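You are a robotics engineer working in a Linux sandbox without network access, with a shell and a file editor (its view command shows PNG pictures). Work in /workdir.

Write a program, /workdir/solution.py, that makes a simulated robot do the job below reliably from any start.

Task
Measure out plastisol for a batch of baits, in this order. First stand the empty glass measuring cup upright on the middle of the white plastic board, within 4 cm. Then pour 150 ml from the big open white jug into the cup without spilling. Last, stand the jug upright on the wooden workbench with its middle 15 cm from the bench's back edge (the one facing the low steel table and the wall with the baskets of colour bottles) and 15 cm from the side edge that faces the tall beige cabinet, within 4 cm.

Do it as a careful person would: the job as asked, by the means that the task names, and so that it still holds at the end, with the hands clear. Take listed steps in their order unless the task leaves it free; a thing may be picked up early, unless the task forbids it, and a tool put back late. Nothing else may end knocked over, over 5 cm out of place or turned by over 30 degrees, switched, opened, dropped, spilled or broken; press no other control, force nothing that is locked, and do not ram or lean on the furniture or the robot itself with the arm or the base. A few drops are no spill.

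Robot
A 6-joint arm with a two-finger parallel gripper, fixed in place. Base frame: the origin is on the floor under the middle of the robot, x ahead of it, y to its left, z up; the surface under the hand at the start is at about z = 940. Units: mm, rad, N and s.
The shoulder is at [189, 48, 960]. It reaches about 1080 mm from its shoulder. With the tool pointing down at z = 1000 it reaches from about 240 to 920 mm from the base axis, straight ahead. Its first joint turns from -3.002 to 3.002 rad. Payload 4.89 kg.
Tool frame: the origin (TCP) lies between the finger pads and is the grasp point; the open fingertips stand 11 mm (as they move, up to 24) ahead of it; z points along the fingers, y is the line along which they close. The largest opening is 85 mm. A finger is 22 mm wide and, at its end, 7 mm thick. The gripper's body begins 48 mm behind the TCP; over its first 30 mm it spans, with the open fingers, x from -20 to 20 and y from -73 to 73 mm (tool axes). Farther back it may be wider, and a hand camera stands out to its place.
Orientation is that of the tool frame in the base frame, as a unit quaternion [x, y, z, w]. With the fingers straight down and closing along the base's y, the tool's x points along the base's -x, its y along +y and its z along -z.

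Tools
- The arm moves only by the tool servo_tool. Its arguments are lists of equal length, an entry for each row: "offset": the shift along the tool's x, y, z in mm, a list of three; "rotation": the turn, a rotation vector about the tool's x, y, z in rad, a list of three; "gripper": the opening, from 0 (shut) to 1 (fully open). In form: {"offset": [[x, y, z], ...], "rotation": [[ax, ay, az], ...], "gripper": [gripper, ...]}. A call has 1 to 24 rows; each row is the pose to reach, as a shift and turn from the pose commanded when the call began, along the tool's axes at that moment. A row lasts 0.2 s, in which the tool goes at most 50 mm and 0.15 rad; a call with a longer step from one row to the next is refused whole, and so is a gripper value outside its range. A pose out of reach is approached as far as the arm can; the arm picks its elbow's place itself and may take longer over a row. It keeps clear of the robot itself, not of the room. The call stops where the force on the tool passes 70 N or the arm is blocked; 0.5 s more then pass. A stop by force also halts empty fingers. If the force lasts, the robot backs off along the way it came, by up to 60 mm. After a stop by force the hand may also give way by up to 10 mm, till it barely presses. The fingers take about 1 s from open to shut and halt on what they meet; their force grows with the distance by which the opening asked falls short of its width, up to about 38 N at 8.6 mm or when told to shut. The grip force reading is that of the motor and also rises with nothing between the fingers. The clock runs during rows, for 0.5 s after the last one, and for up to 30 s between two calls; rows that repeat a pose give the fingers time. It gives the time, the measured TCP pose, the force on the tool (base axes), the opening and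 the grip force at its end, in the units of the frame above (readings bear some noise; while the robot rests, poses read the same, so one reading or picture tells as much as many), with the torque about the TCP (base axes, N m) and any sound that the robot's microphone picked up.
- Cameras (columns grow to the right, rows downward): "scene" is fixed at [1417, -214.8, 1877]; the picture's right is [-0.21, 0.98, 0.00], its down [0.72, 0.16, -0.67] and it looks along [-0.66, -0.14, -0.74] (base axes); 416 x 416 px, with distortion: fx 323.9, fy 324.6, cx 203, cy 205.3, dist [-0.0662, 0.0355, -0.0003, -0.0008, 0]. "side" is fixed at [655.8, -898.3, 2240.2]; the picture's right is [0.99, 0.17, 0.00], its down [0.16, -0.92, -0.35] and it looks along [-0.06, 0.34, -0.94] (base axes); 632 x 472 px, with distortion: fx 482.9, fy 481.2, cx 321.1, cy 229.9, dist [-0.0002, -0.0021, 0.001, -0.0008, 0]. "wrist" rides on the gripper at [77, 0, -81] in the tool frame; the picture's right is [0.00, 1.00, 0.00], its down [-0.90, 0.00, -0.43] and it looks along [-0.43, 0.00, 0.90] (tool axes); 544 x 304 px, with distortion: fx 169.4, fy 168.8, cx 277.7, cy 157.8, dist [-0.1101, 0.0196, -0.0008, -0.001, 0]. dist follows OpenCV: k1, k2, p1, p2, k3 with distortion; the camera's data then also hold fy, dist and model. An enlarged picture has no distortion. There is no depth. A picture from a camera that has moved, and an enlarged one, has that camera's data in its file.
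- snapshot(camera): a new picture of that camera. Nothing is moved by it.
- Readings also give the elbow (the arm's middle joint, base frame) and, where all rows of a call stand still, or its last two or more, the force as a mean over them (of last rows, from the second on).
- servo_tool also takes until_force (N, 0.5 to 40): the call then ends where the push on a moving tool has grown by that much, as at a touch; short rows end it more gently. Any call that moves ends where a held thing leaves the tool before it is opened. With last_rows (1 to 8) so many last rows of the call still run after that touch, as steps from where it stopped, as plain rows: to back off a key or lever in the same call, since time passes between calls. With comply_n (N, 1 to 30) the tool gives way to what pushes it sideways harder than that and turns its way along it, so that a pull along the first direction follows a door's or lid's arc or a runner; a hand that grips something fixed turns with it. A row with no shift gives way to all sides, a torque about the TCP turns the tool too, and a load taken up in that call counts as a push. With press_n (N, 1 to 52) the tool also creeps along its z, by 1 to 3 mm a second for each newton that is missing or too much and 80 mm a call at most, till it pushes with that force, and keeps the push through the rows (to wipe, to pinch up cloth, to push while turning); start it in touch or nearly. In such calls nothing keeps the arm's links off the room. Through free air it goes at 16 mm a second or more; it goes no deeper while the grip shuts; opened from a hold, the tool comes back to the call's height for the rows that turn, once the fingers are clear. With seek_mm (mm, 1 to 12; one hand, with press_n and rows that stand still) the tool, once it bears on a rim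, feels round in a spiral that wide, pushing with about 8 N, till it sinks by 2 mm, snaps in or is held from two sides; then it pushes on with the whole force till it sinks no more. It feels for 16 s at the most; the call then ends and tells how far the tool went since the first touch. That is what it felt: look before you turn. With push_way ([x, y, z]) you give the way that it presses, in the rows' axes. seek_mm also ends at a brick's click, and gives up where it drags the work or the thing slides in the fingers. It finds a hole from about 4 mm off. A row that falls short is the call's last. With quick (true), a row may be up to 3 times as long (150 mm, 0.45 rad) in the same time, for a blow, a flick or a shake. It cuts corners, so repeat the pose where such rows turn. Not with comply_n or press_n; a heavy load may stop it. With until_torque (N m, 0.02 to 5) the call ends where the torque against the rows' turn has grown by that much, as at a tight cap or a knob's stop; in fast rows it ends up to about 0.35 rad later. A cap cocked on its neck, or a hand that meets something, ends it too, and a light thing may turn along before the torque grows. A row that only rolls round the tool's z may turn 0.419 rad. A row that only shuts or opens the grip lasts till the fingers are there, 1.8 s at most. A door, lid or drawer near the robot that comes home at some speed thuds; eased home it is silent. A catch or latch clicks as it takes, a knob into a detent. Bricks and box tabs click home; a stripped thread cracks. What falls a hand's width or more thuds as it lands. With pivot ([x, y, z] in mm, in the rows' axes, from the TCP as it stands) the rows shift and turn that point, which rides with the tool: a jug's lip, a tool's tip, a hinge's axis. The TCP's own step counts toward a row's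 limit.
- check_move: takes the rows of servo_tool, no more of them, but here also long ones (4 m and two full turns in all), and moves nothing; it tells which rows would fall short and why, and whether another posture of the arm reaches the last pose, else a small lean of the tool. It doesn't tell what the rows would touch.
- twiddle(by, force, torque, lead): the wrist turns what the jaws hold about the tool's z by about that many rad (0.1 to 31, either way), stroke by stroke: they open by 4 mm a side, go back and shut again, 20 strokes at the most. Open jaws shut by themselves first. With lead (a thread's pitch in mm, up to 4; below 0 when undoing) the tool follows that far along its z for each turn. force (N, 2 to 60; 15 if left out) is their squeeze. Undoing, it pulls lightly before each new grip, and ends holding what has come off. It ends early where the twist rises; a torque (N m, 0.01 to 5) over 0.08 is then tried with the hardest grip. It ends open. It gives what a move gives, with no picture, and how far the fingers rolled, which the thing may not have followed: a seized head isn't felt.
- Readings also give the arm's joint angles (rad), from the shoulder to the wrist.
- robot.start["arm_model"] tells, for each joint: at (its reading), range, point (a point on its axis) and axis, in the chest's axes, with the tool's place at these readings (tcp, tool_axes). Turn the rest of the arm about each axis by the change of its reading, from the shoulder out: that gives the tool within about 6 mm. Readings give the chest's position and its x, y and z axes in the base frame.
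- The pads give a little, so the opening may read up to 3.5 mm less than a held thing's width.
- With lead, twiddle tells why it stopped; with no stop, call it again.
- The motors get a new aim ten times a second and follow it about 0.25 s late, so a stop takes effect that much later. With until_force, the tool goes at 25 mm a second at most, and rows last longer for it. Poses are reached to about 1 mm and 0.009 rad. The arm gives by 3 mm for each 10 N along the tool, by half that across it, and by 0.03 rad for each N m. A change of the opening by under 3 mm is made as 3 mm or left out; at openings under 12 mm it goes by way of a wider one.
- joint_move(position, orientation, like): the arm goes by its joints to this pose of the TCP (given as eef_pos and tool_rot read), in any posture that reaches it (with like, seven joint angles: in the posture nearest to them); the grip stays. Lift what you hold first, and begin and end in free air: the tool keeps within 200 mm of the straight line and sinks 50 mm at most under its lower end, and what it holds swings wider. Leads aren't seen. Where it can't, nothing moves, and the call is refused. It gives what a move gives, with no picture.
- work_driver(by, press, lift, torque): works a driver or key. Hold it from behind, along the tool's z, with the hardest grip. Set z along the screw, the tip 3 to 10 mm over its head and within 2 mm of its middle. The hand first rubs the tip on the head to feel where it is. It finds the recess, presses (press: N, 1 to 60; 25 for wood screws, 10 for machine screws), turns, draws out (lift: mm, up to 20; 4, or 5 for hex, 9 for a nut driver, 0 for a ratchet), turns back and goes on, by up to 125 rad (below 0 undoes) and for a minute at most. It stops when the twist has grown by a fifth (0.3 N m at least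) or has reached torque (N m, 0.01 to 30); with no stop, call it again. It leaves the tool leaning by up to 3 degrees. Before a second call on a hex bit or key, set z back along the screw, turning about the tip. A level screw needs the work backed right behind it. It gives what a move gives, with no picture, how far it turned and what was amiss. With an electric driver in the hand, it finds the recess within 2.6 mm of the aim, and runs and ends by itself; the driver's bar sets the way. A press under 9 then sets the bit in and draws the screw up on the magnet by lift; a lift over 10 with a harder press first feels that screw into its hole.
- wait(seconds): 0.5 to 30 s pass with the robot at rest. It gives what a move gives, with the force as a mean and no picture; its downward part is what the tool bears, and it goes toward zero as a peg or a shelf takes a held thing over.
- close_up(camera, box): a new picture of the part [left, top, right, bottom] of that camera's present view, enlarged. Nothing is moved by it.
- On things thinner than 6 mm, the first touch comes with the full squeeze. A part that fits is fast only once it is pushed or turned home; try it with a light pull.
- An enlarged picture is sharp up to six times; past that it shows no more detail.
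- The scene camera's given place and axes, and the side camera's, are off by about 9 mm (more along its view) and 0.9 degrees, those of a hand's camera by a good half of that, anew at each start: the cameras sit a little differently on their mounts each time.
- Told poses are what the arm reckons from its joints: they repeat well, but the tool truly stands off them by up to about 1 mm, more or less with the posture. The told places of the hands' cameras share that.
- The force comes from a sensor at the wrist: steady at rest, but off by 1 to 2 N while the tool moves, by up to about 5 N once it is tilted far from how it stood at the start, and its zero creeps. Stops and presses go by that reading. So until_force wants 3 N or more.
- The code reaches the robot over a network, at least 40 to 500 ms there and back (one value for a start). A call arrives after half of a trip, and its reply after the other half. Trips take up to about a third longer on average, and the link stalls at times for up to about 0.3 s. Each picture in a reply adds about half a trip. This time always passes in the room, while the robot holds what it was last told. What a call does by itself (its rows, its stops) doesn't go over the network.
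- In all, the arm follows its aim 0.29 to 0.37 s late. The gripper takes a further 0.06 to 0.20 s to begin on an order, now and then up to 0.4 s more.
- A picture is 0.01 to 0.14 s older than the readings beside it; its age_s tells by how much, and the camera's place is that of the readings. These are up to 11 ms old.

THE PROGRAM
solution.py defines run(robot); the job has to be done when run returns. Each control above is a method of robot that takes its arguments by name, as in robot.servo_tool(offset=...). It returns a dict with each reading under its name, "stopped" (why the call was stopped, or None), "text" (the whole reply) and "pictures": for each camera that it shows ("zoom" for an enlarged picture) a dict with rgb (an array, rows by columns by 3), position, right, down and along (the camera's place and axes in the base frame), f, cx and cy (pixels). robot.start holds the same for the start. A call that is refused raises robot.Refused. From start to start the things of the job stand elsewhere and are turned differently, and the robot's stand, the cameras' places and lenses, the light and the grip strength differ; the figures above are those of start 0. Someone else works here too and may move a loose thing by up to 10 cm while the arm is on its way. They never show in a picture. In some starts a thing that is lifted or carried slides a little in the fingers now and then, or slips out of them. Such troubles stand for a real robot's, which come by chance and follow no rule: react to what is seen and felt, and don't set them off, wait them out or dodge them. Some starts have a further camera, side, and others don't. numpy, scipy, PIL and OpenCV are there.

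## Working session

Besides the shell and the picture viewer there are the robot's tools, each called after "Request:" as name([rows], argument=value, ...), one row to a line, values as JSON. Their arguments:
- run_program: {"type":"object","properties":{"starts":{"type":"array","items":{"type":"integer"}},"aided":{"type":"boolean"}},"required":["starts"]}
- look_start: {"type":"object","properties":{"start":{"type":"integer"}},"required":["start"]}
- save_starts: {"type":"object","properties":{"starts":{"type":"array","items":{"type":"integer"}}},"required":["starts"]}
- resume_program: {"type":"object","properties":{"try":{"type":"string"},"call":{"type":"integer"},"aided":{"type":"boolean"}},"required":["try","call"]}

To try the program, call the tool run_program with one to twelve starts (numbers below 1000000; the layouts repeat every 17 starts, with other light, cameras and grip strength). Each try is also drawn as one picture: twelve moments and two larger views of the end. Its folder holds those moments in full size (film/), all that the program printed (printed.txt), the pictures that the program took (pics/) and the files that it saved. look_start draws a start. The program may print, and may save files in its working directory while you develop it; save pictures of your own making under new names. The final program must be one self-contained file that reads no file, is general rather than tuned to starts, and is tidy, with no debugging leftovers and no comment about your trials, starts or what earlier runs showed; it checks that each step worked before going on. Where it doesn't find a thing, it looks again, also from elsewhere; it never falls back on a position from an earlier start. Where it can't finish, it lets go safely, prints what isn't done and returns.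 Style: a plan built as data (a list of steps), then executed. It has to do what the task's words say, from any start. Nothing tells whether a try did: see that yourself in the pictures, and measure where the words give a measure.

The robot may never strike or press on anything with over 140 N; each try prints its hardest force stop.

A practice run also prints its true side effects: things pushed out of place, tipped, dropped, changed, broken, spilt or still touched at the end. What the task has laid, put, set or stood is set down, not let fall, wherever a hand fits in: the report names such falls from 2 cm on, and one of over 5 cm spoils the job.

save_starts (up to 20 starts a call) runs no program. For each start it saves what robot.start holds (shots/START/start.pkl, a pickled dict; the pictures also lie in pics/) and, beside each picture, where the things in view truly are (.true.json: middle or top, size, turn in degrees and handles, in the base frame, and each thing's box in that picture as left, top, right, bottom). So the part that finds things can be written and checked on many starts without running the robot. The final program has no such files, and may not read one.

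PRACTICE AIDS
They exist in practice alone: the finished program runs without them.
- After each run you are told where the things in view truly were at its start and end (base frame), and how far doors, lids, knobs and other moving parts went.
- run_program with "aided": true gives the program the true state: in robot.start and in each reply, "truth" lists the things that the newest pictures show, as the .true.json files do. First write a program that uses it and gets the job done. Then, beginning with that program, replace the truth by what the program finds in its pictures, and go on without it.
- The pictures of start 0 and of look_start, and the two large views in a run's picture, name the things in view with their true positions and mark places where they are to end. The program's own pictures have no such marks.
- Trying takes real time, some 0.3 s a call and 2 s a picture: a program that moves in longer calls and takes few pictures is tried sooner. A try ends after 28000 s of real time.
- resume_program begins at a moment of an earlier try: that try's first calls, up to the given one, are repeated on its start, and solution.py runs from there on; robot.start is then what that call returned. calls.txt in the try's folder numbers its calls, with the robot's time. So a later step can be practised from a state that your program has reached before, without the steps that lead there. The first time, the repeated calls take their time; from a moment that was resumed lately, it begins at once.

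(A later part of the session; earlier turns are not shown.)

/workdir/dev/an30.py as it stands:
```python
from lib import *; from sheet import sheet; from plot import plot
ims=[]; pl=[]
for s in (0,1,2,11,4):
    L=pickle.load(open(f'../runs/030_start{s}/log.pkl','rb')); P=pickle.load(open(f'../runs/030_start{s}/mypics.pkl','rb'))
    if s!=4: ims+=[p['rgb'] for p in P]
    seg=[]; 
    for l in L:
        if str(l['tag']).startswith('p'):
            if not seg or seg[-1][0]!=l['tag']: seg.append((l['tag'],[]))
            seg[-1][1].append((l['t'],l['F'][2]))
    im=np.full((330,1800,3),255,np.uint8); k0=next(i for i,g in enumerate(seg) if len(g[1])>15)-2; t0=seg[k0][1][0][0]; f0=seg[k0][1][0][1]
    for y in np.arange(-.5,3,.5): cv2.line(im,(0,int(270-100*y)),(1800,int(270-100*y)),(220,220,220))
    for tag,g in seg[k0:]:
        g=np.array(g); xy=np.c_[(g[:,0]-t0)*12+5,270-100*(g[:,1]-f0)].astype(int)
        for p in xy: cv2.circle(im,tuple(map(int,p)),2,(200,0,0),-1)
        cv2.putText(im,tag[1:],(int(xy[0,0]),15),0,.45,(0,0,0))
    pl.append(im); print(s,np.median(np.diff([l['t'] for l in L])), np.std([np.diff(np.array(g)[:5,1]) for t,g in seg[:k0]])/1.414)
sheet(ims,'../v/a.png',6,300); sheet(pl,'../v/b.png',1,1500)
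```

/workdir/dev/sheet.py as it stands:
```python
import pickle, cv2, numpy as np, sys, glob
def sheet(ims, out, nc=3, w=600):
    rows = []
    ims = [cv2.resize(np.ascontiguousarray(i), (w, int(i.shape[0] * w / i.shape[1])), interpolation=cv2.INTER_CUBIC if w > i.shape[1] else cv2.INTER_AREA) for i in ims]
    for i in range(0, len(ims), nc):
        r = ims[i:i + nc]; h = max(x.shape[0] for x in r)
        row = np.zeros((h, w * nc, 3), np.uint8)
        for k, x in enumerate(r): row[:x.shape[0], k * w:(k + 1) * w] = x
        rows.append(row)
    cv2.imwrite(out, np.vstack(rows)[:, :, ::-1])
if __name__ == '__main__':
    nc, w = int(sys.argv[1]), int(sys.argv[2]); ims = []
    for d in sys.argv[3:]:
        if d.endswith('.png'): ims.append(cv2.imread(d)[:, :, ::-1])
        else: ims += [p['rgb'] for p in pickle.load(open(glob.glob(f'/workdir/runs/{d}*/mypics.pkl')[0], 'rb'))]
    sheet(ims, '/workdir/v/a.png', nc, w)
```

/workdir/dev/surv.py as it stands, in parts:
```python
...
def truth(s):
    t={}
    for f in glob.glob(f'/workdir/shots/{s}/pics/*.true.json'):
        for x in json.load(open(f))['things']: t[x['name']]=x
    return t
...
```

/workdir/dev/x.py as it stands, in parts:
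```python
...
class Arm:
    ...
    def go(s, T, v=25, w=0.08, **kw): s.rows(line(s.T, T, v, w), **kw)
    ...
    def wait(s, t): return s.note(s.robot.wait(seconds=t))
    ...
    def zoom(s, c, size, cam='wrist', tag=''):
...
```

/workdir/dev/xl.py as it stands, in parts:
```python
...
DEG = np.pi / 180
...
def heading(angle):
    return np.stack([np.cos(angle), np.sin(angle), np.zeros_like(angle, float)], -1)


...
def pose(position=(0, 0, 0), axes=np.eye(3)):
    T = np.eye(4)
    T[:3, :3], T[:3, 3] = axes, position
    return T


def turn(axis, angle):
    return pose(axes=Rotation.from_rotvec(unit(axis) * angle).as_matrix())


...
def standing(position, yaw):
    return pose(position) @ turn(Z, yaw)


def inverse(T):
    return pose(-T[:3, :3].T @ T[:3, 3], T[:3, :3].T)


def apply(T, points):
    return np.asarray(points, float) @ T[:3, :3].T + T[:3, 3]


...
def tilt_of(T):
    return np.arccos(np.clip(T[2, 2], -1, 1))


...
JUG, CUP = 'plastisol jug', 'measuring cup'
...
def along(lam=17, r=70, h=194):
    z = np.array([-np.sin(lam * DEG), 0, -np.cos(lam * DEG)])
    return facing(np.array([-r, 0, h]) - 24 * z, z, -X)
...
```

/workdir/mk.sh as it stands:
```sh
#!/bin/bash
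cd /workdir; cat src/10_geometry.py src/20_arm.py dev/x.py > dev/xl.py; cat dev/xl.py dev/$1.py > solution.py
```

View /workdir/start0/pics/000_scene.png

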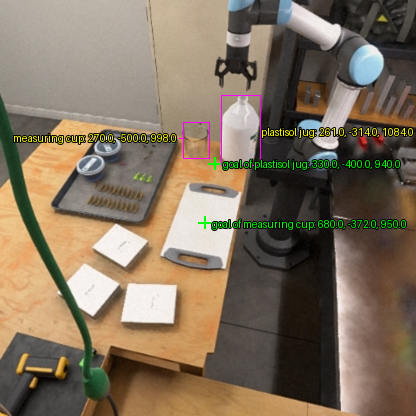

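View /workdir/start0/pics/000_wrist.png

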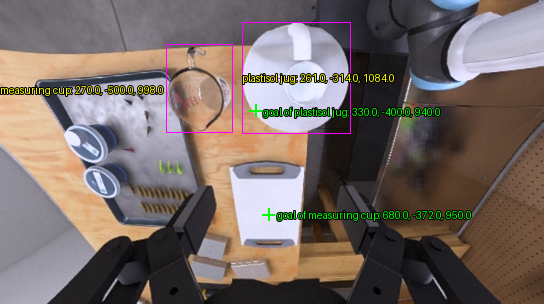

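```bash
cd /workdir/dev; python an30.py; python - <<'E'
import pickle,numpy as np
for r in ('035_start1','035_start2'):
    L=pickle.load(open(f'../runs/{r}/log.pkl','rb'))
    print(r,[(l['tag'],l['t'],l['F'][2]) for l in L[-14:]])
print(L[-1]['text'])
E
python sheet.py 4 400 035_start1/ 035_start2
```

```text
0 1.3000000000000114 0.014575292677174619
1 1.0999999999999943 0.025085252652128097
2 1.3000000000000114 0.025209557487018634
11 1.3999999999999773 0.019514360634517936
4 1.0999999999999943 0.019631071249678077
035_start1 [('p108.0', 142.6, -3.45), ('p108.0', 143.7, -3.48), ('p109.0', 145.6, -3.62), ('p109.0', 146.7, -3.59), ('p109.0', 147.7, -3.51), ('p109.0', 148.8, -3.51), ('p109.0', 149.8, -3.45), ('p109.0', 150.9, -3.5), ('p110.0', 152.8, -2.6), ('p110.0', 153.8, -2.15), ('p110.0', 154.9, -1.79), ('p110.0', 155.9, -1.54), ('p110.0', 157.0, -1.34), ('p110.0', 158.0, -1.28)]
035_start2 [('p108.0', 166.7, -5.52), ('p108.0', 168.0, -5.51), ('p109.0', 170.4, -5.57), ('p109.0', 171.7, -5.52), ('p109.0', 173.0, -5.52), ('p109.0', 174.3, -5.54), ('p109.0', 175.6, -5.52), ('p109.0', 176.9, -5.53), ('p110.0', 179.4, -5.49), ('p110.0', 180.7, -5.53), ('p110.0', 182.0, -5.5), ('p110.0', 183.3, -5.5), ('p110.0', 184.6, -5.53), ('p110.0', 185.9, -5.52)]
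time: 185.9
eef_pos: [799.1, -355.4, 1185.5]
tool_rot: [0.428, 0.097, 0.877, -0.196]
contact_force: [-0.5, -1.9, -5.4]
mean force: [-0.34, -1.71, -5.52]
wrist_torque: [-0.59, 0.64, 0.19]
opening: 16.8
gripper_force: 22.7
joint angles: [-0.845, 0.714, 0.0, 1.424, 1.796, -0.712, 1.127]
elbow: [249.9, -204.0, 1281.0]
chest position: [0.2, 0.1, 960.0]
chest axes: [[1.0, 0.0, -0.0002], [0.0, 1.0, 0.0001], [0.0002, -0.0001, 1.0]]Traceback (most recent call last):
  File "/workdir/dev/sheet.py", line 15, in <module>
    else: ims += [p['rgb'] for p in pickle.load(open(glob.glob(f'/workdir/runs/{d}*/mypics.pkl')[0], 'rb'))]
                                                     ~~~~~~~~~~~~~~~~~~~~~~~~~~~~~~~~~~~~~~~~~~~^^^
IndexError: list index out of range
```

View /workdir/v/b.png

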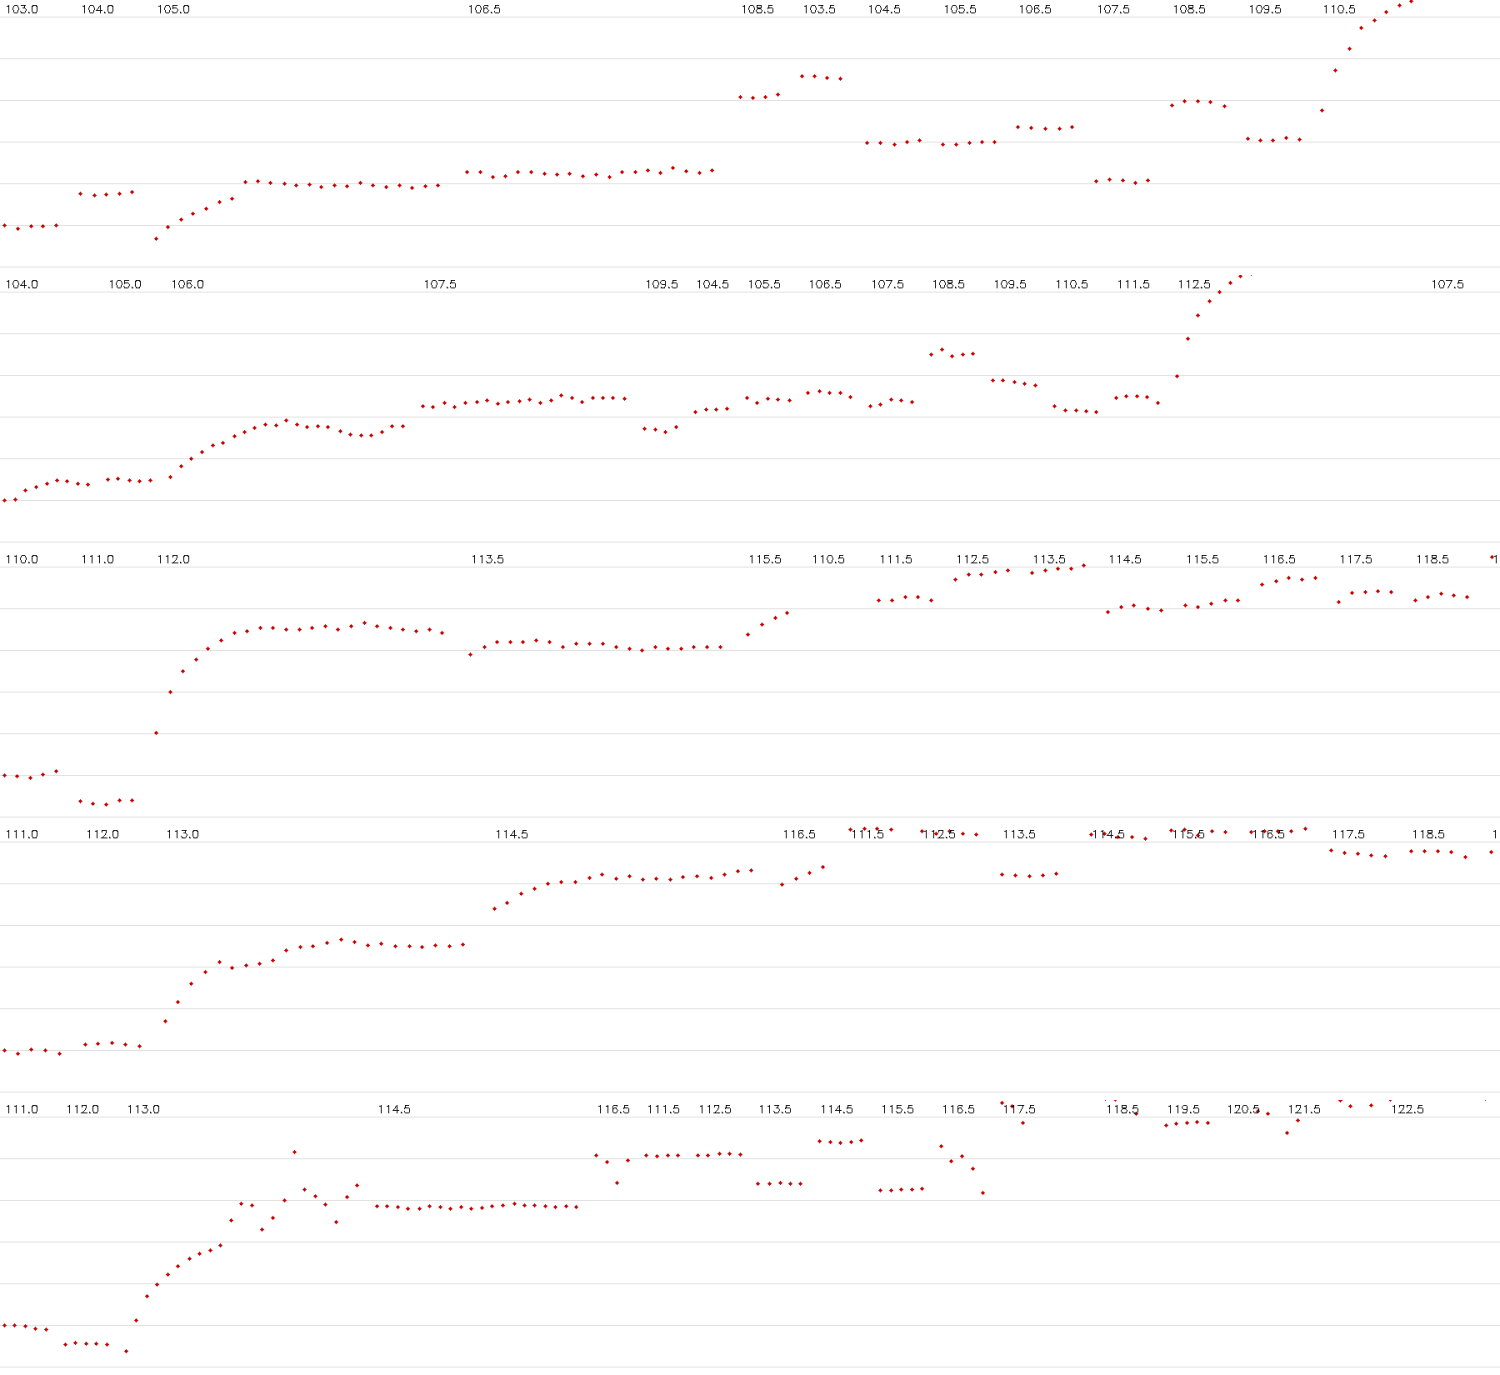

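```bash
cd /workdir/dev; cp ../v/a.png ../v/c.png; python - <<'E'
import pickle
from sheet import sheet
ims=[]
for r in ('035_start1','035_start2'):
    ims+=[p['rgb'] for p in pickle.load(open(f'../runs/{r}/mypics.pkl','rb'))]
sheet(ims,'../v/a.png',4,400)
E
```

```text
(no output)
```

View /workdir/v/a.png

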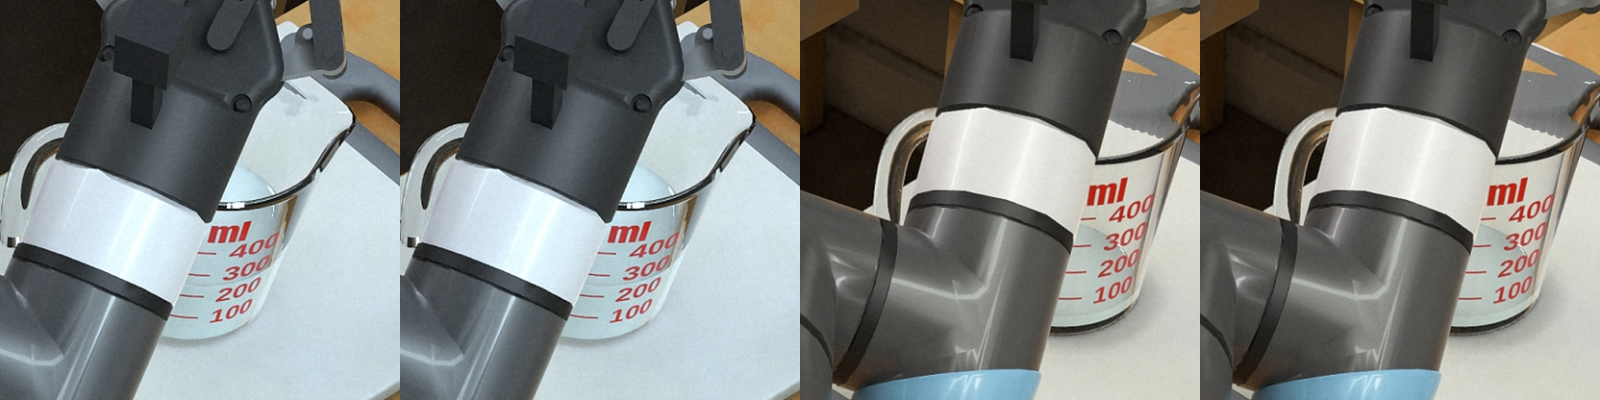

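View /workdir/v/c.png

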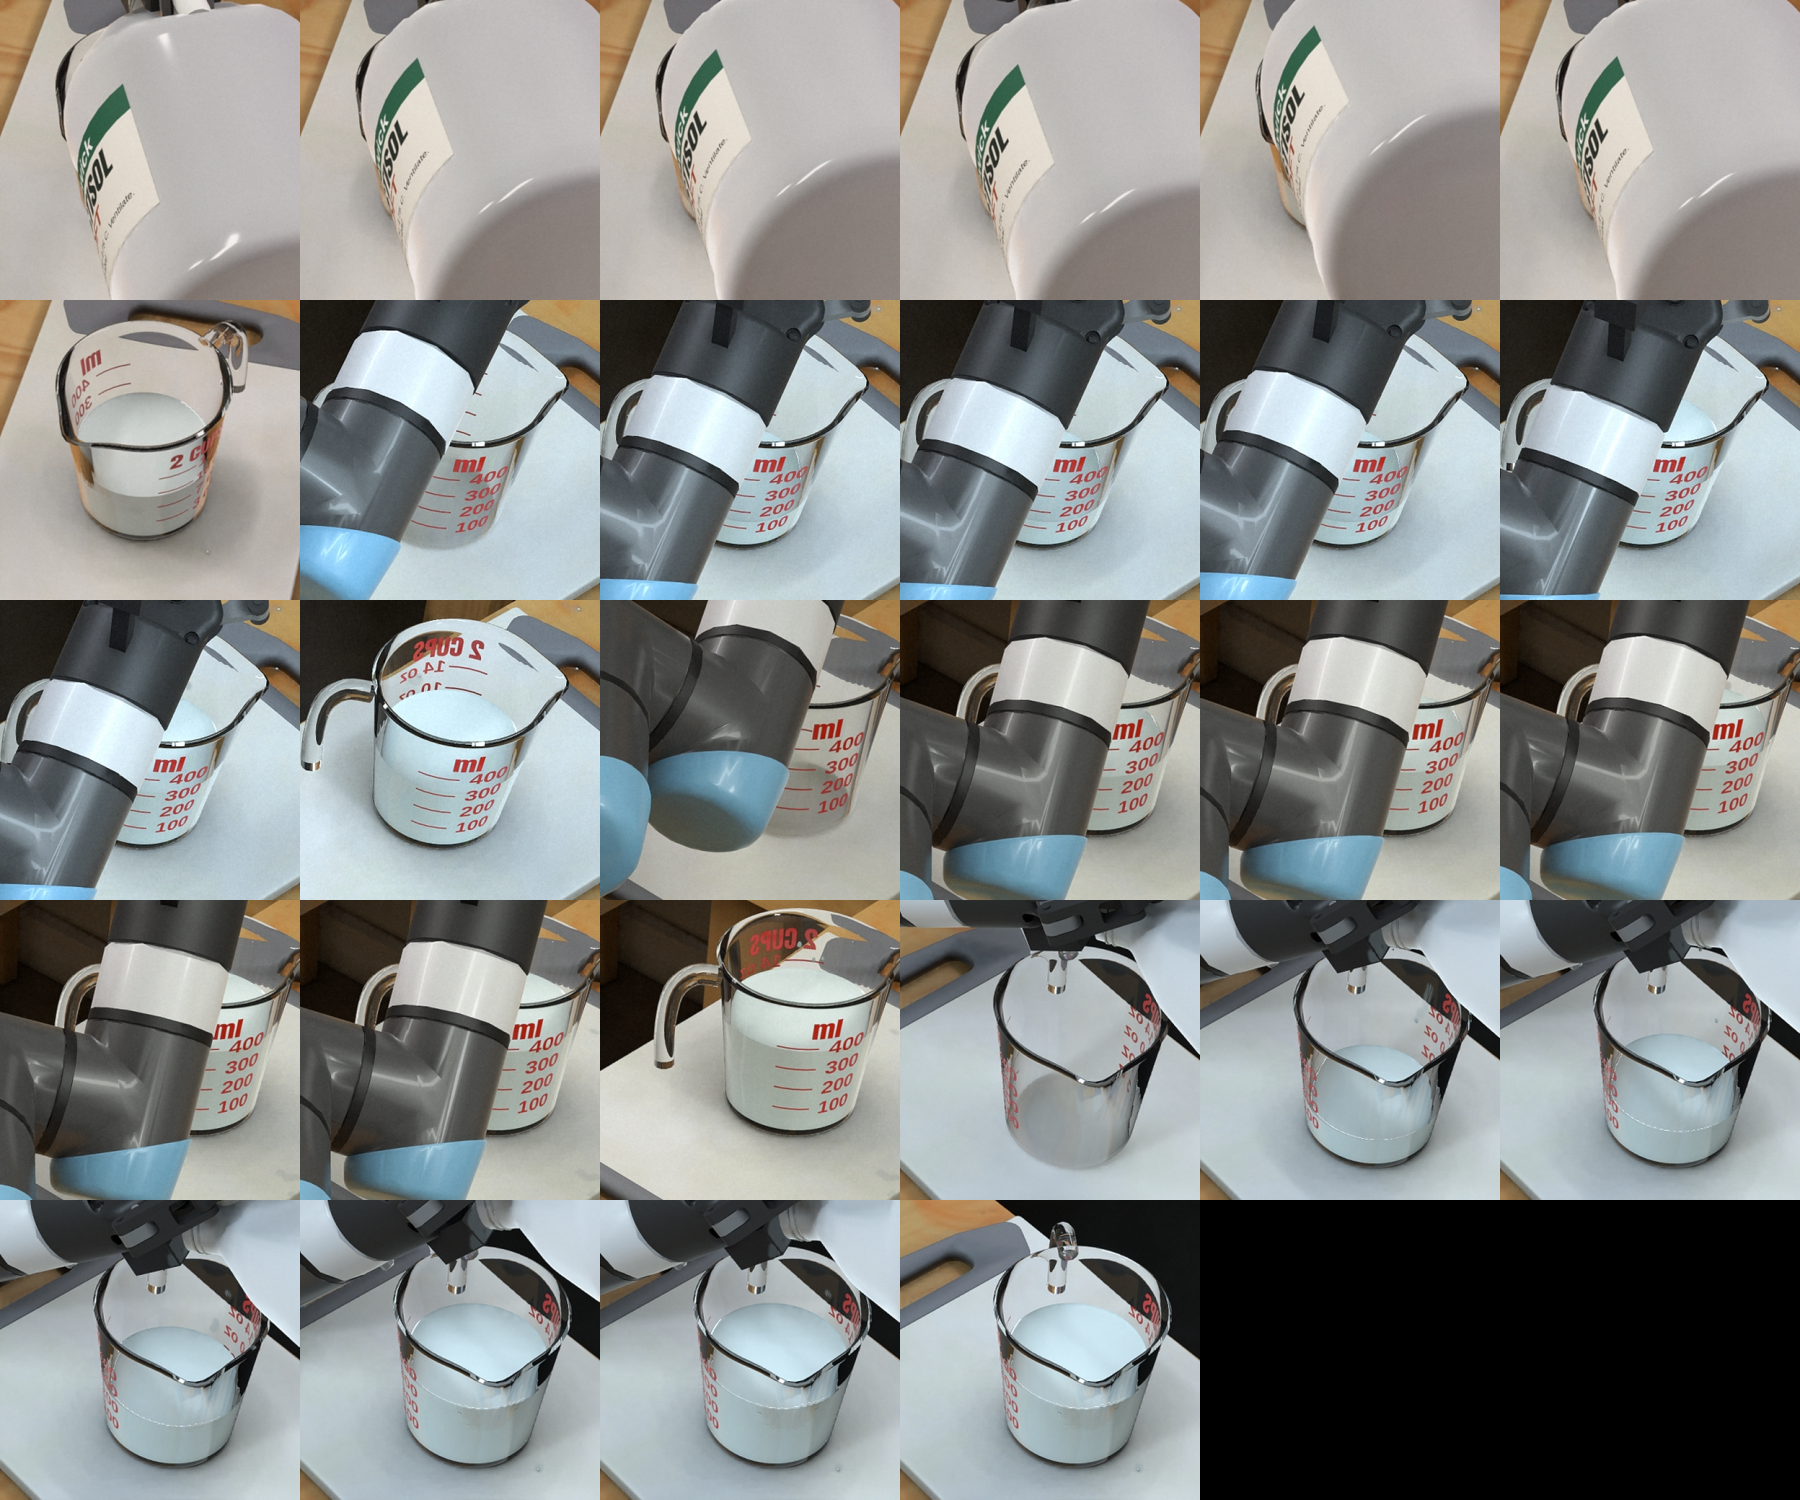

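```bash
cd /workdir; for s in 0 1 2 11 4; do echo == $s; grep -E "onset|grip|^\[" runs/030_start$s/printed.txt | cut -c1-200; done; cd dev; python - <<'E'
import pickle,numpy as np
from xl import *
for r in ('030_start0','030_start1','030_start2','030_start11','035_start1','035_start2'):
    L=pickle.load(open(f'../runs/{r}/log.pkl','rb')); seg=[]
    for l in L:
        if str(l['tag']).startswith('p'):
            if not seg or seg[-1][0]['tag']!=l['tag']: seg.append([])
            seg[-1].append(l)
    G=along(16,61,208) if r<'035' else along(18,55,220)
    o=''
    for g in seg:
        J=g[0]['T']@inverse(G); F=[l['F'][2] for l in g]
        o+='%.1f/%d r%.1f:%+.2f  '%(tilt_of(J)/DEG,g[0]['truth'][JUG]['tilt'],np.arcsin(J[2,1])/DEG,F[-1]-F[0])
    print(r,o)
print(L[-1]['truth'][JUG],L[-1]['truth'][CUP])
E
tail -5 ../runs/035_start1/calls.txt; grep -n "" ../runs/035_start1/calls.txt | sed -n 52,66p | cut -c1-150
```

```text
== 0
grip 38.0 W 5.2
onset 105 104 (17, 1, 6)
onset 110.5 110 (17, 1, 6)
[-4.3 -3.9 -0.9] -0.3635447372839735
[ 330. -400.  940.] [ 326.03038449 -400.34729636  940.        ]
[(48, 23, -6, 2, 7), (301, 67, 17, 1, 5)]
== 1
grip 28.0 W 6.3
onset 106 106 (16, 1, 6)
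onset 112.5 112 (16, 1, 6)
[-0.9  0.9  0.3] -0.26354473728406447
[ 380. -400.  940.] [ 379.02462332 -399.31286893  940.        ]
[(42, 25, -8, 3, 7), (57, 57, 16, 1, 6)]
== 2
grip 23.2 W 5.5
onset 112 112 (17, 2, 6)
onset 122.5 122 (16, 1, 6)
[ 6.9 -4.9 -4.7] -1.2635447372840645
[ 430. -400.  940.] [ 429.03038449 -399.34729636  940.        ]
[(50, 25, -8, 2, 7), (397, 91, 16, 2, 5), (402, 91, 17, 1, 7)]
== 11
grip 20.9 W 6.1
onset 113 105 (23, -9, 11)
onset 122.5 115 (24, -9, 12)
[-6.4  6.4 22.7] 18.736455262715936
[ 380. -400.  940.] [ 343.03038449 -406.34729636  940.        ]
[(47, 27, -8, 3, 7), (50, 27, -5, 0, 10), (68, 89, 19, -2, 11), (73, 92, 21, -5, 11), (399, 93, 23, -8, 11), (406, 80, 27, -14, 11), (409, 76, 30, -19, 11)]
== 4
grip 26.7 W 4.9
onset 113 113 (16, 1, 7)
onset 122.5 122 (16, 2, 6)
[ 2.7 -2.1 -2.4] -1.2635447372840645
[ 430. -400.  940.] [ 430.03038449 -399.34729636  940.        ]
[(44, 25, -6, 3, 7), (319, 92, 16, 1, 7)]
030_start0 98.2/98 r0.0:-0.01  98.7/98 r-0.2:+0.04  100.1/100 r-0.1:+0.02  101.0/100 r0.3:-0.02  102.0/101 r-0.2:-0.02  103.2/103 r0.0:+0.00  104.2/104 r-0.0:+0.02  105.1/105 r0.1:+0.64  106.6/106 r-0.2:+0.02  108.3/108 r-0.1:+0.03  103.7/103 r-0.1:-0.03  104.3/104 r0.3:+0.03  105.4/105 r-0.1:+0.03  106.7/106 r0.1:+0.00  107.4/107 r-0.1:+0.01  108.5/108 r0.1:-0.01  109.4/109 r0.1:-0.01  110.7/110 r0.0:+1.41  105.4/105 r-0.1:+0.05  
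030_start1 97.9/97 r-0.1:+0.01  99.1/99 r-0.1:+0.03  99.8/99 r0.0:+0.04  101.5/101 r-0.0:-0.07  101.8/101 r-0.3:+0.05  102.7/102 r0.3:-0.01  104.6/104 r0.0:+0.19  104.6/104 r0.0:-0.01  106.2/106 r-0.2:+0.61  107.3/107 r-0.1:+0.09  109.5/109 r0.1:+0.02  104.7/104 r-0.1:+0.04  105.3/105 r0.3:-0.03  106.6/106 r-0.2:-0.05  107.5/107 r0.2:+0.05  108.6/108 r-0.1:+0.01  109.5/109 r0.1:-0.06  110.5/110 r0.2:-0.07  111.6/111 r-0.2:-0.06  112.7/112 r-0.1:+1.41  107.0/107 r0.2:+0.02  
030_start2 98.3/98 r0.2:-0.01  98.8/99 r0.2:+0.01  100.4/100 r-0.2:+0.02  100.9/101 r-0.2:-0.10  102.1/102 r0.2:-0.04  102.6/102 r0.2:+0.01  104.2/104 r-0.2:-0.07  105.0/105 r0.1:+0.24  105.9/106 r0.0:+0.25  107.0/107 r0.0:-0.03  108.0/108 r-0.0:+0.03  109.2/109 r0.1:-0.01  109.9/110 r-0.0:+0.05  111.2/111 r-0.2:+0.02  112.1/112 r0.1:+1.20  113.3/113 r0.1:+0.09  115.6/115 r-0.0:+0.26  110.4/110 r-0.3:+0.03  111.4/111 r0.3:+0.00  112.4/112 r-0.2:+0.11  113.6/113 r0.2:+0.10  114.7/114 r0.2:+0.01  115.3/115 r-0.2:+0.06  116.7/116 r-0.1:+0.09  117.4/117 r0.2:+0.11  118.5/118 r0.1:+0.05  119.5/119 r-0.2:-0.01  120.3/120 r0.0:-0.01  121.5/121 r0.0:+0.04  122.6/122 r0.2:+0.05  117.7/117 r-0.1:-0.02  
030_start11 98.3/93 r-0.0:-0.10  98.8/94 r0.1:+0.01  99.8/95 r0.1:-0.02  101.2/96 r-0.1:+0.00  101.8/97 r0.1:-0.05  103.1/96 r0.2:+0.01  104.0/96 r-0.3:-0.06  105.2/98 r0.0:-0.09  105.7/98 r0.1:-0.01  107.1/100 r-0.1:-0.11  107.7/100 r0.1:+0.00  109.5/102 r-0.1:-0.10  109.6/102 r0.2:-0.02  111.1/104 r-0.1:-0.04  112.1/105 r-0.2:-0.02  113.4/106 r0.1:+0.92  114.7/107 r0.3:+0.46  116.3/109 r-0.2:+0.21  111.4/104 r0.2:+0.00  112.3/105 r-0.2:-0.04  113.7/106 r-0.0:+0.01  114.5/107 r-0.0:-0.05  115.6/108 r0.2:-0.02  116.4/109 r0.1:+0.04  117.5/110 r-0.2:-0.07  118.5/111 r0.1:-0.07  119.5/112 r0.0:+0.50  120.2/113 r-0.0:+0.09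  121.5/114 r0.2:+0.15  122.6/115 r0.0:+0.12  117.8/110 r-0.0:-0.04  
035_start1 100.2/100 r-0.2:+0.12  100.7/101 r-0.0:-0.04  102.1/102 r0.0:+0.11  103.2/103 r-0.0:+0.12  104.0/104 r0.0:+0.05  104.7/105 r0.3:-0.02  106.2/106 r-0.2:+0.01  106.9/107 r0.0:+0.00  108.0/108 r-0.1:-0.10  108.7/109 r-0.0:+0.12  110.2/110 r0.0:+1.32  
035_start2 99.7/100 r-0.2:+0.01  101.2/102 r-0.1:+0.02  102.0/102 r0.0:-0.11  102.8/103 r-0.1:-0.04  104.2/105 r0.3:+0.13  105.0/105 r0.0:+0.04  105.8/106 r0.0:+0.04  107.3/108 r-0.3:+0.02  108.1/108 r0.3:-0.05  108.6/109 r-0.2:+0.04  109.9/110 r0.1:-0.03  
{'name': 'plastisol jug', 'centre': [899.0, -307.0, 1176.0], 'size': [153.0, 149.0, 288.0], 'yaw': 26.0, 'tilt': 110, 'foot_top_z': [1054.0, 1298.0], 'handles': [[812.0, -349.0, 1200.0]]} {'name': 'measuring cup', 'centre': [762.0, -362.0, 1009.0], 'size': [154.0, 111.0, 116.0], 'yaw': -32.0, 'tilt': 0, 'foot_top_z': [951.0, 1067.0], 'handles': [[704.0, -326.0, 1023.0]]}
111 155.9 s wait
112 157.0 s wait
113 158.0 s wait
114 158.1 s close_up
115 158.2 s close_up
52:52 94.2 s wait
53:53 95.3 s wait
54:54 96.3 s wait
55:55 97.4 s wait
56:56 98.4 s wait
57:57 99.5 s wait
58:58 100.4 s servo_tool
59:59 101.4 s wait
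60:60 102.5 s wait
61:61 103.5 s wait
62:62 104.6 s wait
63:63 105.6 s wait
64:64 106.7 s wait
65:65 108.5 s servo_tool
66:66 109.5 s wait
```

```bash
cd /workdir; awk '{print $4}' runs/030_start1/calls.txt | uniq -c | awk '{n+=$1; printf "%s×%s(%d) ", $2,$1,n}' | cut -c700-2000; cat > dev/e20.py <<'E'
def main(a):
    a.g = 0; G = along(16, 61, 208); T0 = a.T; J = T0 @ inverse(G); AZ = 205 * DEG; h = heading(AZ)
    print('tilt', tilt_of(J) / DEG)
    def test(tag, T):
        a.go(T); F = [a.wait(0.5)['mean force'][2] for _ in range(3)]
        print(tag, F, round(F[-1] - F[0], 2))
    test('base', T0)
    L = apply(J, [18, 0, 288])
    for tag, T in [('side', pose(12 * np.cross(Z, h)) @ T0), ('back', pose(-12 * h) @ T0), ('up6', pose(6 * Z) @ T0), ('az', pose(L) @ turn(Z, -0.15) @ pose(-L) @ T0), ('roll', J @ turn(Z, 0.14) @ G), ('up25', pose(25 * Z) @ T0)]:
        test(tag, T); test('  base', T0)
E
./mk.sh e20
```

```text
rvo_tool×1(171) wait×5(176) servo_tool×1(177) wait×5(182) servo_tool×1(183) wait×5(188) servo_tool×1(189) wait×23(212) close_up×1(213) servo_tool×1(214) wait×4(218) close_up×1(219) servo_tool×9(228) wait×1(229) servo_tool×1(230) wait×1(231) servo_tool×1(232) wait×1(233) servo_tool×1(234) wait×1(235) servo_tool×1(236) wait×1(237) servo_tool×3(240) wait×1(241) close_up×1(242) 
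```

Request:
resume_program(try="030_start1", call=140, aided=true)

```text
start 1: the program ran to its end; ended at 230 s after 52 calls; force stops 0; side effects: jug tipped; jug is still touched; picture: runs/036_start1/film.png
truly, at the start (base frame, mm): measuring cup middle [320.0, -500.0, 998.0], turned 0.0 degrees; white board top [730.0, -372.0, 950.0], turned 0.0 degrees; plastisol jug middle [400.0, -326.0, 1084.0], turned -15.0 degrees; workbench top top [720.0, -630.0, 940.0], turned 0.0 degrees
truly, at the end (base frame, mm): measuring cup middle [713.0, -362.0, 1009.0], turned -34.0 degrees; white board top [730.0, -372.0, 950.0], turned 0.0 degrees; plastisol jug middle [849.0, -309.0, 1175.0], turned 25.0 degrees; workbench top top [720.0, -630.0, 940.0], turned 0.0 degrees; plastic board middle [730.0, -372.0, 945.0], turned 0.0 degrees; olive grub middle [724.0, -638.0, 949.0], turned 3.0 degrees; mould top middle [910.0, -625.0, 963.0], turned -18.0 degrees; olive grub middle [658.0, -643.0, 949.0], turned 3.0 degrees; olive grub middle [724.0, -657.0, 949.0], turned 0.0 degrees; grub mould middle [910.0, -625.0, 954.0], turned -18.0 degrees; olive grub middle [656.0, -662.0, 949.0], turned 2.0 degrees; olive grub middle [724.0, -677.0, 949.0], turned 3.0 degrees; mould top middle [1087.0, -457.0, 960.0], turned 12.0 degrees; olive grub middle [657.0, -682.0, 949.0], turned 4.0 degrees; stonefly mould middle [1087.0, -457.0, 952.0], turned 12.0 degrees; olive grub middle [723.0, -697.0, 949.0], turned 1.0 degrees
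tilt 109.49111909187266
base [-2.56, -2.53, -2.53] 0.03
side [-2.35, -2.3, -2.36] -0.01
  base [-2.38, -2.41, -2.38] 0.0
back [-2.08, -2.08, -2.09] -0.01
  base [-2.31, -2.25, -2.21] 0.1
up6 [-2.47, -2.49, -2.46] 0.01
  base [-2.28, -2.35, -2.33] -0.05
az [-2.3, -2.26, -2.27] 0.03
  base [-1.73, -1.76, -1.76] -0.03
roll [-1.63, -1.41, -1.49] 0.14
  base [-1.22, -1.15, -1.09] 0.13
up25 [-1.46, -1.48, -1.49] -0.03
  base [-1.13, -1.17, -1.18] -0.05
```

```bash
cd /workdir; ls runs/036_start1/film
```

```text
00_0s.png
01_19s.png
02_38s.png
03_57s.png
04_75s.png
05_90s.png
06_107s.png
07_127s.png
08_149s.png
09_175s.png
10_207s.png
11_230s.png
```

View /workdir/runs/036_start1/film.png

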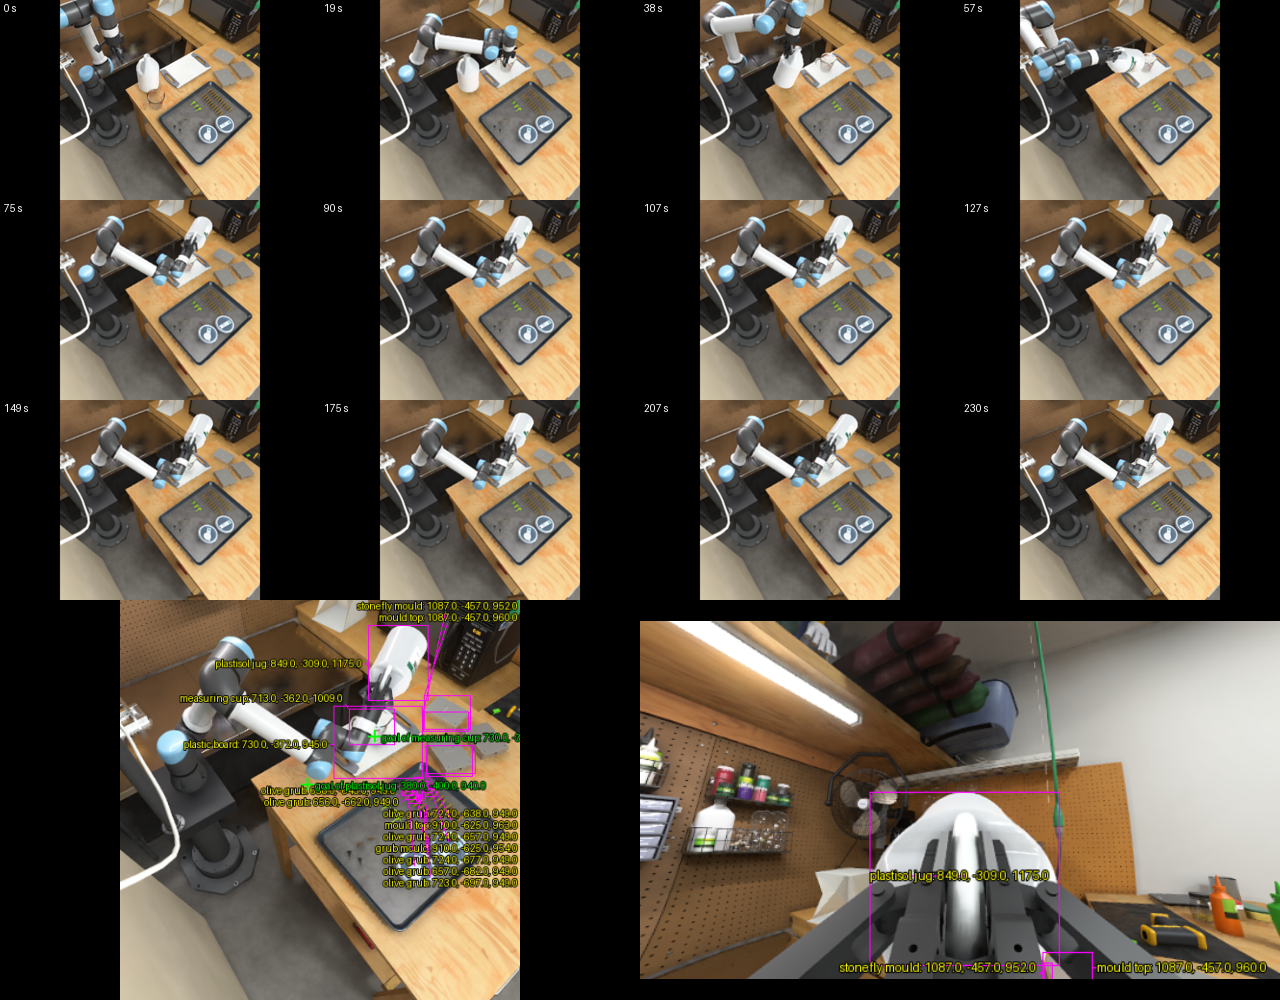

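```bash
cd /workdir; cat > dev/e20.py <<'E'
def main(a):
    a.g = 0; G = along(16, 61, 208); T0 = a.T; J = T0 @ inverse(G); AZ = 205 * DEG; h = heading(AZ)
    L = apply(J, [18, 0, 288]) + 6 * Z
    def lip(th, roll): return standing(L, AZ) @ turn(Y, th * DEG) @ pose([-18, 0, -288]) @ turn(Z, roll * DEG) @ G
    def test(th, roll, n=4):
        a.go(lip(th, roll)); F = [a.wait(0.5)['mean force'][2] for _ in range(n)]
        print(th, roll, F, round(F[-1] - F[0], 2), a.r['wrist_torque'])
    for roll in (2, 4, 8, 12, 16, 22): test(109.5, roll)
    a.zoom(L - 110 * Z, 100, 'scene')
    for th in (110.5, 111.5, 112.5, 113.5): test(th, 22, 5)
    a.zoom(L - 110 * Z, 100, 'scene')
E
./mk.sh e20
```

```text
(no output)
```

Request:
resume_program(try="030_start1", call=140)

```text
start 1: the program ran to its end; ended at 232 s after 57 calls; force stops 0; side effects: jug tipped; jug is still touched; picture: runs/037_start1/film.png
truly, at the start (base frame, mm): measuring cup middle [320.0, -500.0, 998.0], turned 0.0 degrees; white board top [730.0, -372.0, 950.0], turned 0.0 degrees; plastisol jug middle [400.0, -326.0, 1084.0], turned -15.0 degrees; workbench top top [720.0, -630.0, 940.0], turned 0.0 degrees
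truly, at the end (base frame, mm): measuring cup middle [713.0, -362.0, 1009.0], turned -34.0 degrees; plastisol jug middle [845.0, -311.0, 1189.0], turned -21.0 degrees; workbench top top [720.0, -630.0, 940.0], turned 0.0 degrees; plastic board middle [730.0, -372.0, 945.0], turned 0.0 degrees; olive grub middle [724.0, -638.0, 949.0], turned 3.0 degrees; olive grub middle [658.0, -643.0, 949.0], turned 3.0 degrees; mould top middle [910.0, -625.0, 963.0], turned -18.0 degrees; olive grub middle [724.0, -657.0, 949.0], turned 0.0 degrees; grub mould middle [910.0, -625.0, 954.0], turned -18.0 degrees; olive grub middle [656.0, -662.0, 949.0], turned 2.0 degrees; olive grub middle [724.0, -677.0, 949.0], turned 3.0 degrees; mould top middle [1087.0, -457.0, 960.0], turned 12.0 degrees; olive grub middle [657.0, -682.0, 949.0], turned 4.0 degrees; lime stonefly middle [560.0, -645.0, 948.0]; olive grub middle [723.0, -697.0, 949.0], turned 1.0 degrees; stonefly mould middle [1087.0, -457.0, 952.0], turned 12.0 degrees
109.5 2 [-2.47, -2.44, -2.44, -2.43] 0.04 [0.02, 1.17, -0.65]
109.5 4 [-2.38, -2.45, -2.38, -2.39] -0.01 [0.04, 1.13, -0.64]
109.5 8 [-2.03, -1.82, -1.66, -1.56] 0.47 [0.04, 1.05, -0.59]
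109.5 12 [-1.37, -1.32, -1.19, -1.14] 0.23 [0.06, 1.0, -0.59]
109.5 16 [-1.1, -1.06, -1.04, -1.03] 0.07 [0.06, 1.01, -0.62]
109.5 22 [-0.75, -0.72, -0.71, -0.72] 0.03 [0.07, 1.08, -0.68]
110.5 22 [-0.62, -0.57, -0.57, -0.57, -0.57] 0.05 [0.14, 0.99, -0.71]
111.5 22 [-0.79, -0.75, -0.7, -0.68, -0.71] 0.08 [0.16, 0.92, -0.65]
112.5 22 [-0.19, -0.12, -0.05, -0.08, -0.03] 0.16 [0.17, 0.98, -0.66]
113.5 22 [-0.25, -0.19, -0.19, -0.17, -0.15] 0.1 [0.18, 0.99, -0.66]
```

```bash
cd /workdir/dev; python sheet.py 2 500 037
```

```text
(no output)
```

View /workdir/v/a.png

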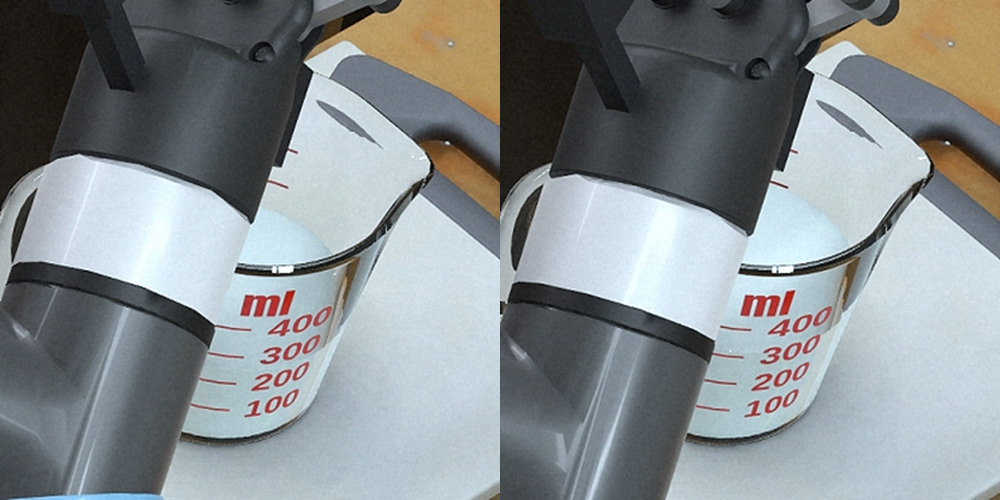

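```bash
cd /workdir/dev; cat ../runs/030_start5/printed.txt | tail -4 | cut -c1-300; python - <<'E'
import cv2,pickle,numpy as np
print(cv2.__version__, hasattr(cv2,'SIFT_create')); import os; print(os.cpu_count())
from surv import truth
from sheet import sheet
ims=[]
for s in range(20):
    S=pickle.load(open(f'../shots/{s}/start.pkl','rb')); t=truth(s); b=t['workbench top']['top']; ex,ey=b[0]-490,b[1]+380
    j,c=t['plastisol jug'],t['measuring cup']; B=np.array(t['white board']['top']); d=np.array(S['pictures']['scene']['position'])-B
    print(s,np.round(np.array(S['eef_pos'])-[ex,ey,0]),(ex,ey),'jug',np.array(j['centre'][:2])-[ex,ey],j['yaw'],'cup',np.array(c['centre'][:2])-[ex,ey],c['yaw'],'brd',B[:2]-[ex,ey],t['white board']['yaw'],'cam',round(np.degrees(np.arctan2(d[1],d[0]))),round(np.degrees(np.arcsin(d[2]/np.linalg.norm(d)))),round(np.linalg.norm(d)),S['pictures']['scene']['rgb'].shape[:2],round(S['pictures']['scene']['f']),S['pictures']['wrist']['rgb'].shape[:2],round(S['pictures']['wrist']['f']),'side' in S['pictures'])
    ims.append(S['pictures']['wrist']['rgb'])
sheet(ims,'../v/a.png',4,480)
E
```

```text
STOP stopped in row 8: the held thing left the tool; the commanded pose is 
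[(45, 27, -7, 2, 7), (49, 26, 0, -1, 10), (61, 85, 22, -81, -24)]
[(45, 27, -7, 2, 7), (49, 26, 0, -1, 10), (61, 85, 22, -81, -24)]
TROUBLE Trouble('lost')
4.12.0 True
2
0 [ 150.  -91. 1309.] (180.0, -250.0) jug [ 81. -64.] 4.0 cup [  90. -250.] 0.0 brd [ 500. -122.] 0.0 cam 12 51 1195 (416, 416) 324 (304, 544) 169 True
1 [ -11.  -70. 1311.] (230.0, -250.0) jug [170. -76.] -15.0 cup [  90. -250.] 0.0 brd [ 500. -122.] 0.0 cam -141 46 1350 (416, 416) 339 (304, 544) 169 True
2 [-246. -310. 1263.] (280.0, -250.0) jug [107. -74.] 7.0 cup [  90. -250.] 0.0 brd [ 500. -122.] 0.0 cam -144 36 1462 (416, 416) 414 (304, 544) 169 True
3 [ 194.  308. 1263.] (280.0, -300.0) jug [114. -76.] 7.0 cup [  90. -250.] 0.0 brd [ 500. -122.] 0.0 cam -172 53 1359 (416, 416) 313 (304, 544) 169 True
4 [-220. -276. 1263.] (280.0, -250.0) jug [ 84. -75.] -77.0 cup [  90. -250.] 0.0 brd [ 500. -122.] 0.0 cam -97 40 1434 (416, 416) 337 (304, 544) 169 True
5 [ -14. -113. 1263.] (230.0, -300.0) jug [119. -74.] -93.0 cup [  90. -250.] 0.0 brd [ 500. -122.] 0.0 cam -147 39 1345 (416, 416) 373 (304, 544) 169 True
6 [ 129.  102. 1355.] (230.0, -250.0) jug [177. -86.] 3.0 cup [  90. -250.] 0.0 brd [ 500. -122.] 0.0 cam -117 50 1372 (416, 416) 328 (304, 544) 169 True
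7 [  25. -130. 1309.] (180.0, -200.0) jug [107. -86.] 17.0 cup [  90. -250.] 0.0 brd [ 500. -122.] 0.0 cam -23 52 1624 (416, 416) 473 (304, 544) 169 True
8 [ 106.  207. 1349.] (280.0, -250.0) jug [194. -86.] 12.0 cup [  90. -250.] 0.0 brd [ 500. -122.] 0.0 cam -148 46 1349 (416, 416) 352 (304, 544) 169 True
9 [-155. -360. 1263.] (180.0, -200.0) jug [190. -81.] 165.0 cup [  90. -250.] 0.0 brd [ 500. -122.] 0.0 cam -46 37 1632 (416, 416) 406 (304, 544) 169 True
10 [ 158.  181. 1349.] (280.0, -250.0) jug [181. -75.] 4.0 cup [  90. -250.] 0.0 brd [ 500. -122.] 0.0 cam -131 45 1362 (416, 416) 321 (304, 544) 169 True
11 [ -63. -285. 1263.] (230.0, -250.0) jug [151. -89.] -82.0 cup [  90. -250.] 0.0 brd [ 500. -122.] 0.0 cam -47 48 1297 (416, 416) 325 (304, 544) 169 True
12 [ 144.  -14. 1338.] (180.0, -200.0) jug [189. -92.] -2.0 cup [  90. -250.] 0.0 brd [ 500. -122.] 0.0 cam -84 43 1374 (416, 416) 342 (304, 544) 169 True
13 [ 144.   93. 1360.] (230.0, -200.0) jug [165. -92.] -98.0 cup [  90. -250.] 0.0 brd [ 500. -122.] 0.0 cam -139 45 1358 (416, 416) 334 (304, 544) 169 True
14 [-136. -308. 1263.] (180.0, -250.0) jug [ 81. -73.] -10.0 cup [  90. -250.] 0.0 brd [ 500. -122.] 0.0 cam -3 65 1242 (416, 416) 302 (304, 544) 169 True
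15 [-105. -191. 1263.] (280.0, -250.0) jug [144. -95.] 83.0 cup [  90. -250.] 0.0 brd [ 500. -122.] 0.0 cam -85 46 1390 (416, 416) 351 (304, 544) 169 True
16 [  74. -102. 1263.] (230.0, -250.0) jug [158. -93.] -94.0 cup [  66. -265.] 0.0 brd [ 500. -122.] 0.0 cam -119 34 1384 (416, 416) 390 (304, 544) 169 True
17 [ 202.  -60. 1295.] (180.0, -250.0) jug [ 81. -64.] 4.0 cup [  90. -250.] 0.0 brd [ 500. -122.] 0.0 cam -83 53 1401 (416, 416) 352 (304, 544) 169 True
18 [  58.  -10. 1388.] (230.0, -250.0) jug [170. -76.] -15.0 cup [  90. -250.] 0.0 brd [ 500. -122.] 0.0 cam -135 43 1708 (416, 416) 481 (304, 544) 169 True
19 [ -50. -176. 1263.] (280.0, -250.0) jug [107. -74.] 7.0 cup [  90. -250.] 0.0 brd [ 500. -122.] 0.0 cam 41 45 1098 (416, 416) 325 (304, 544) 169 True
```

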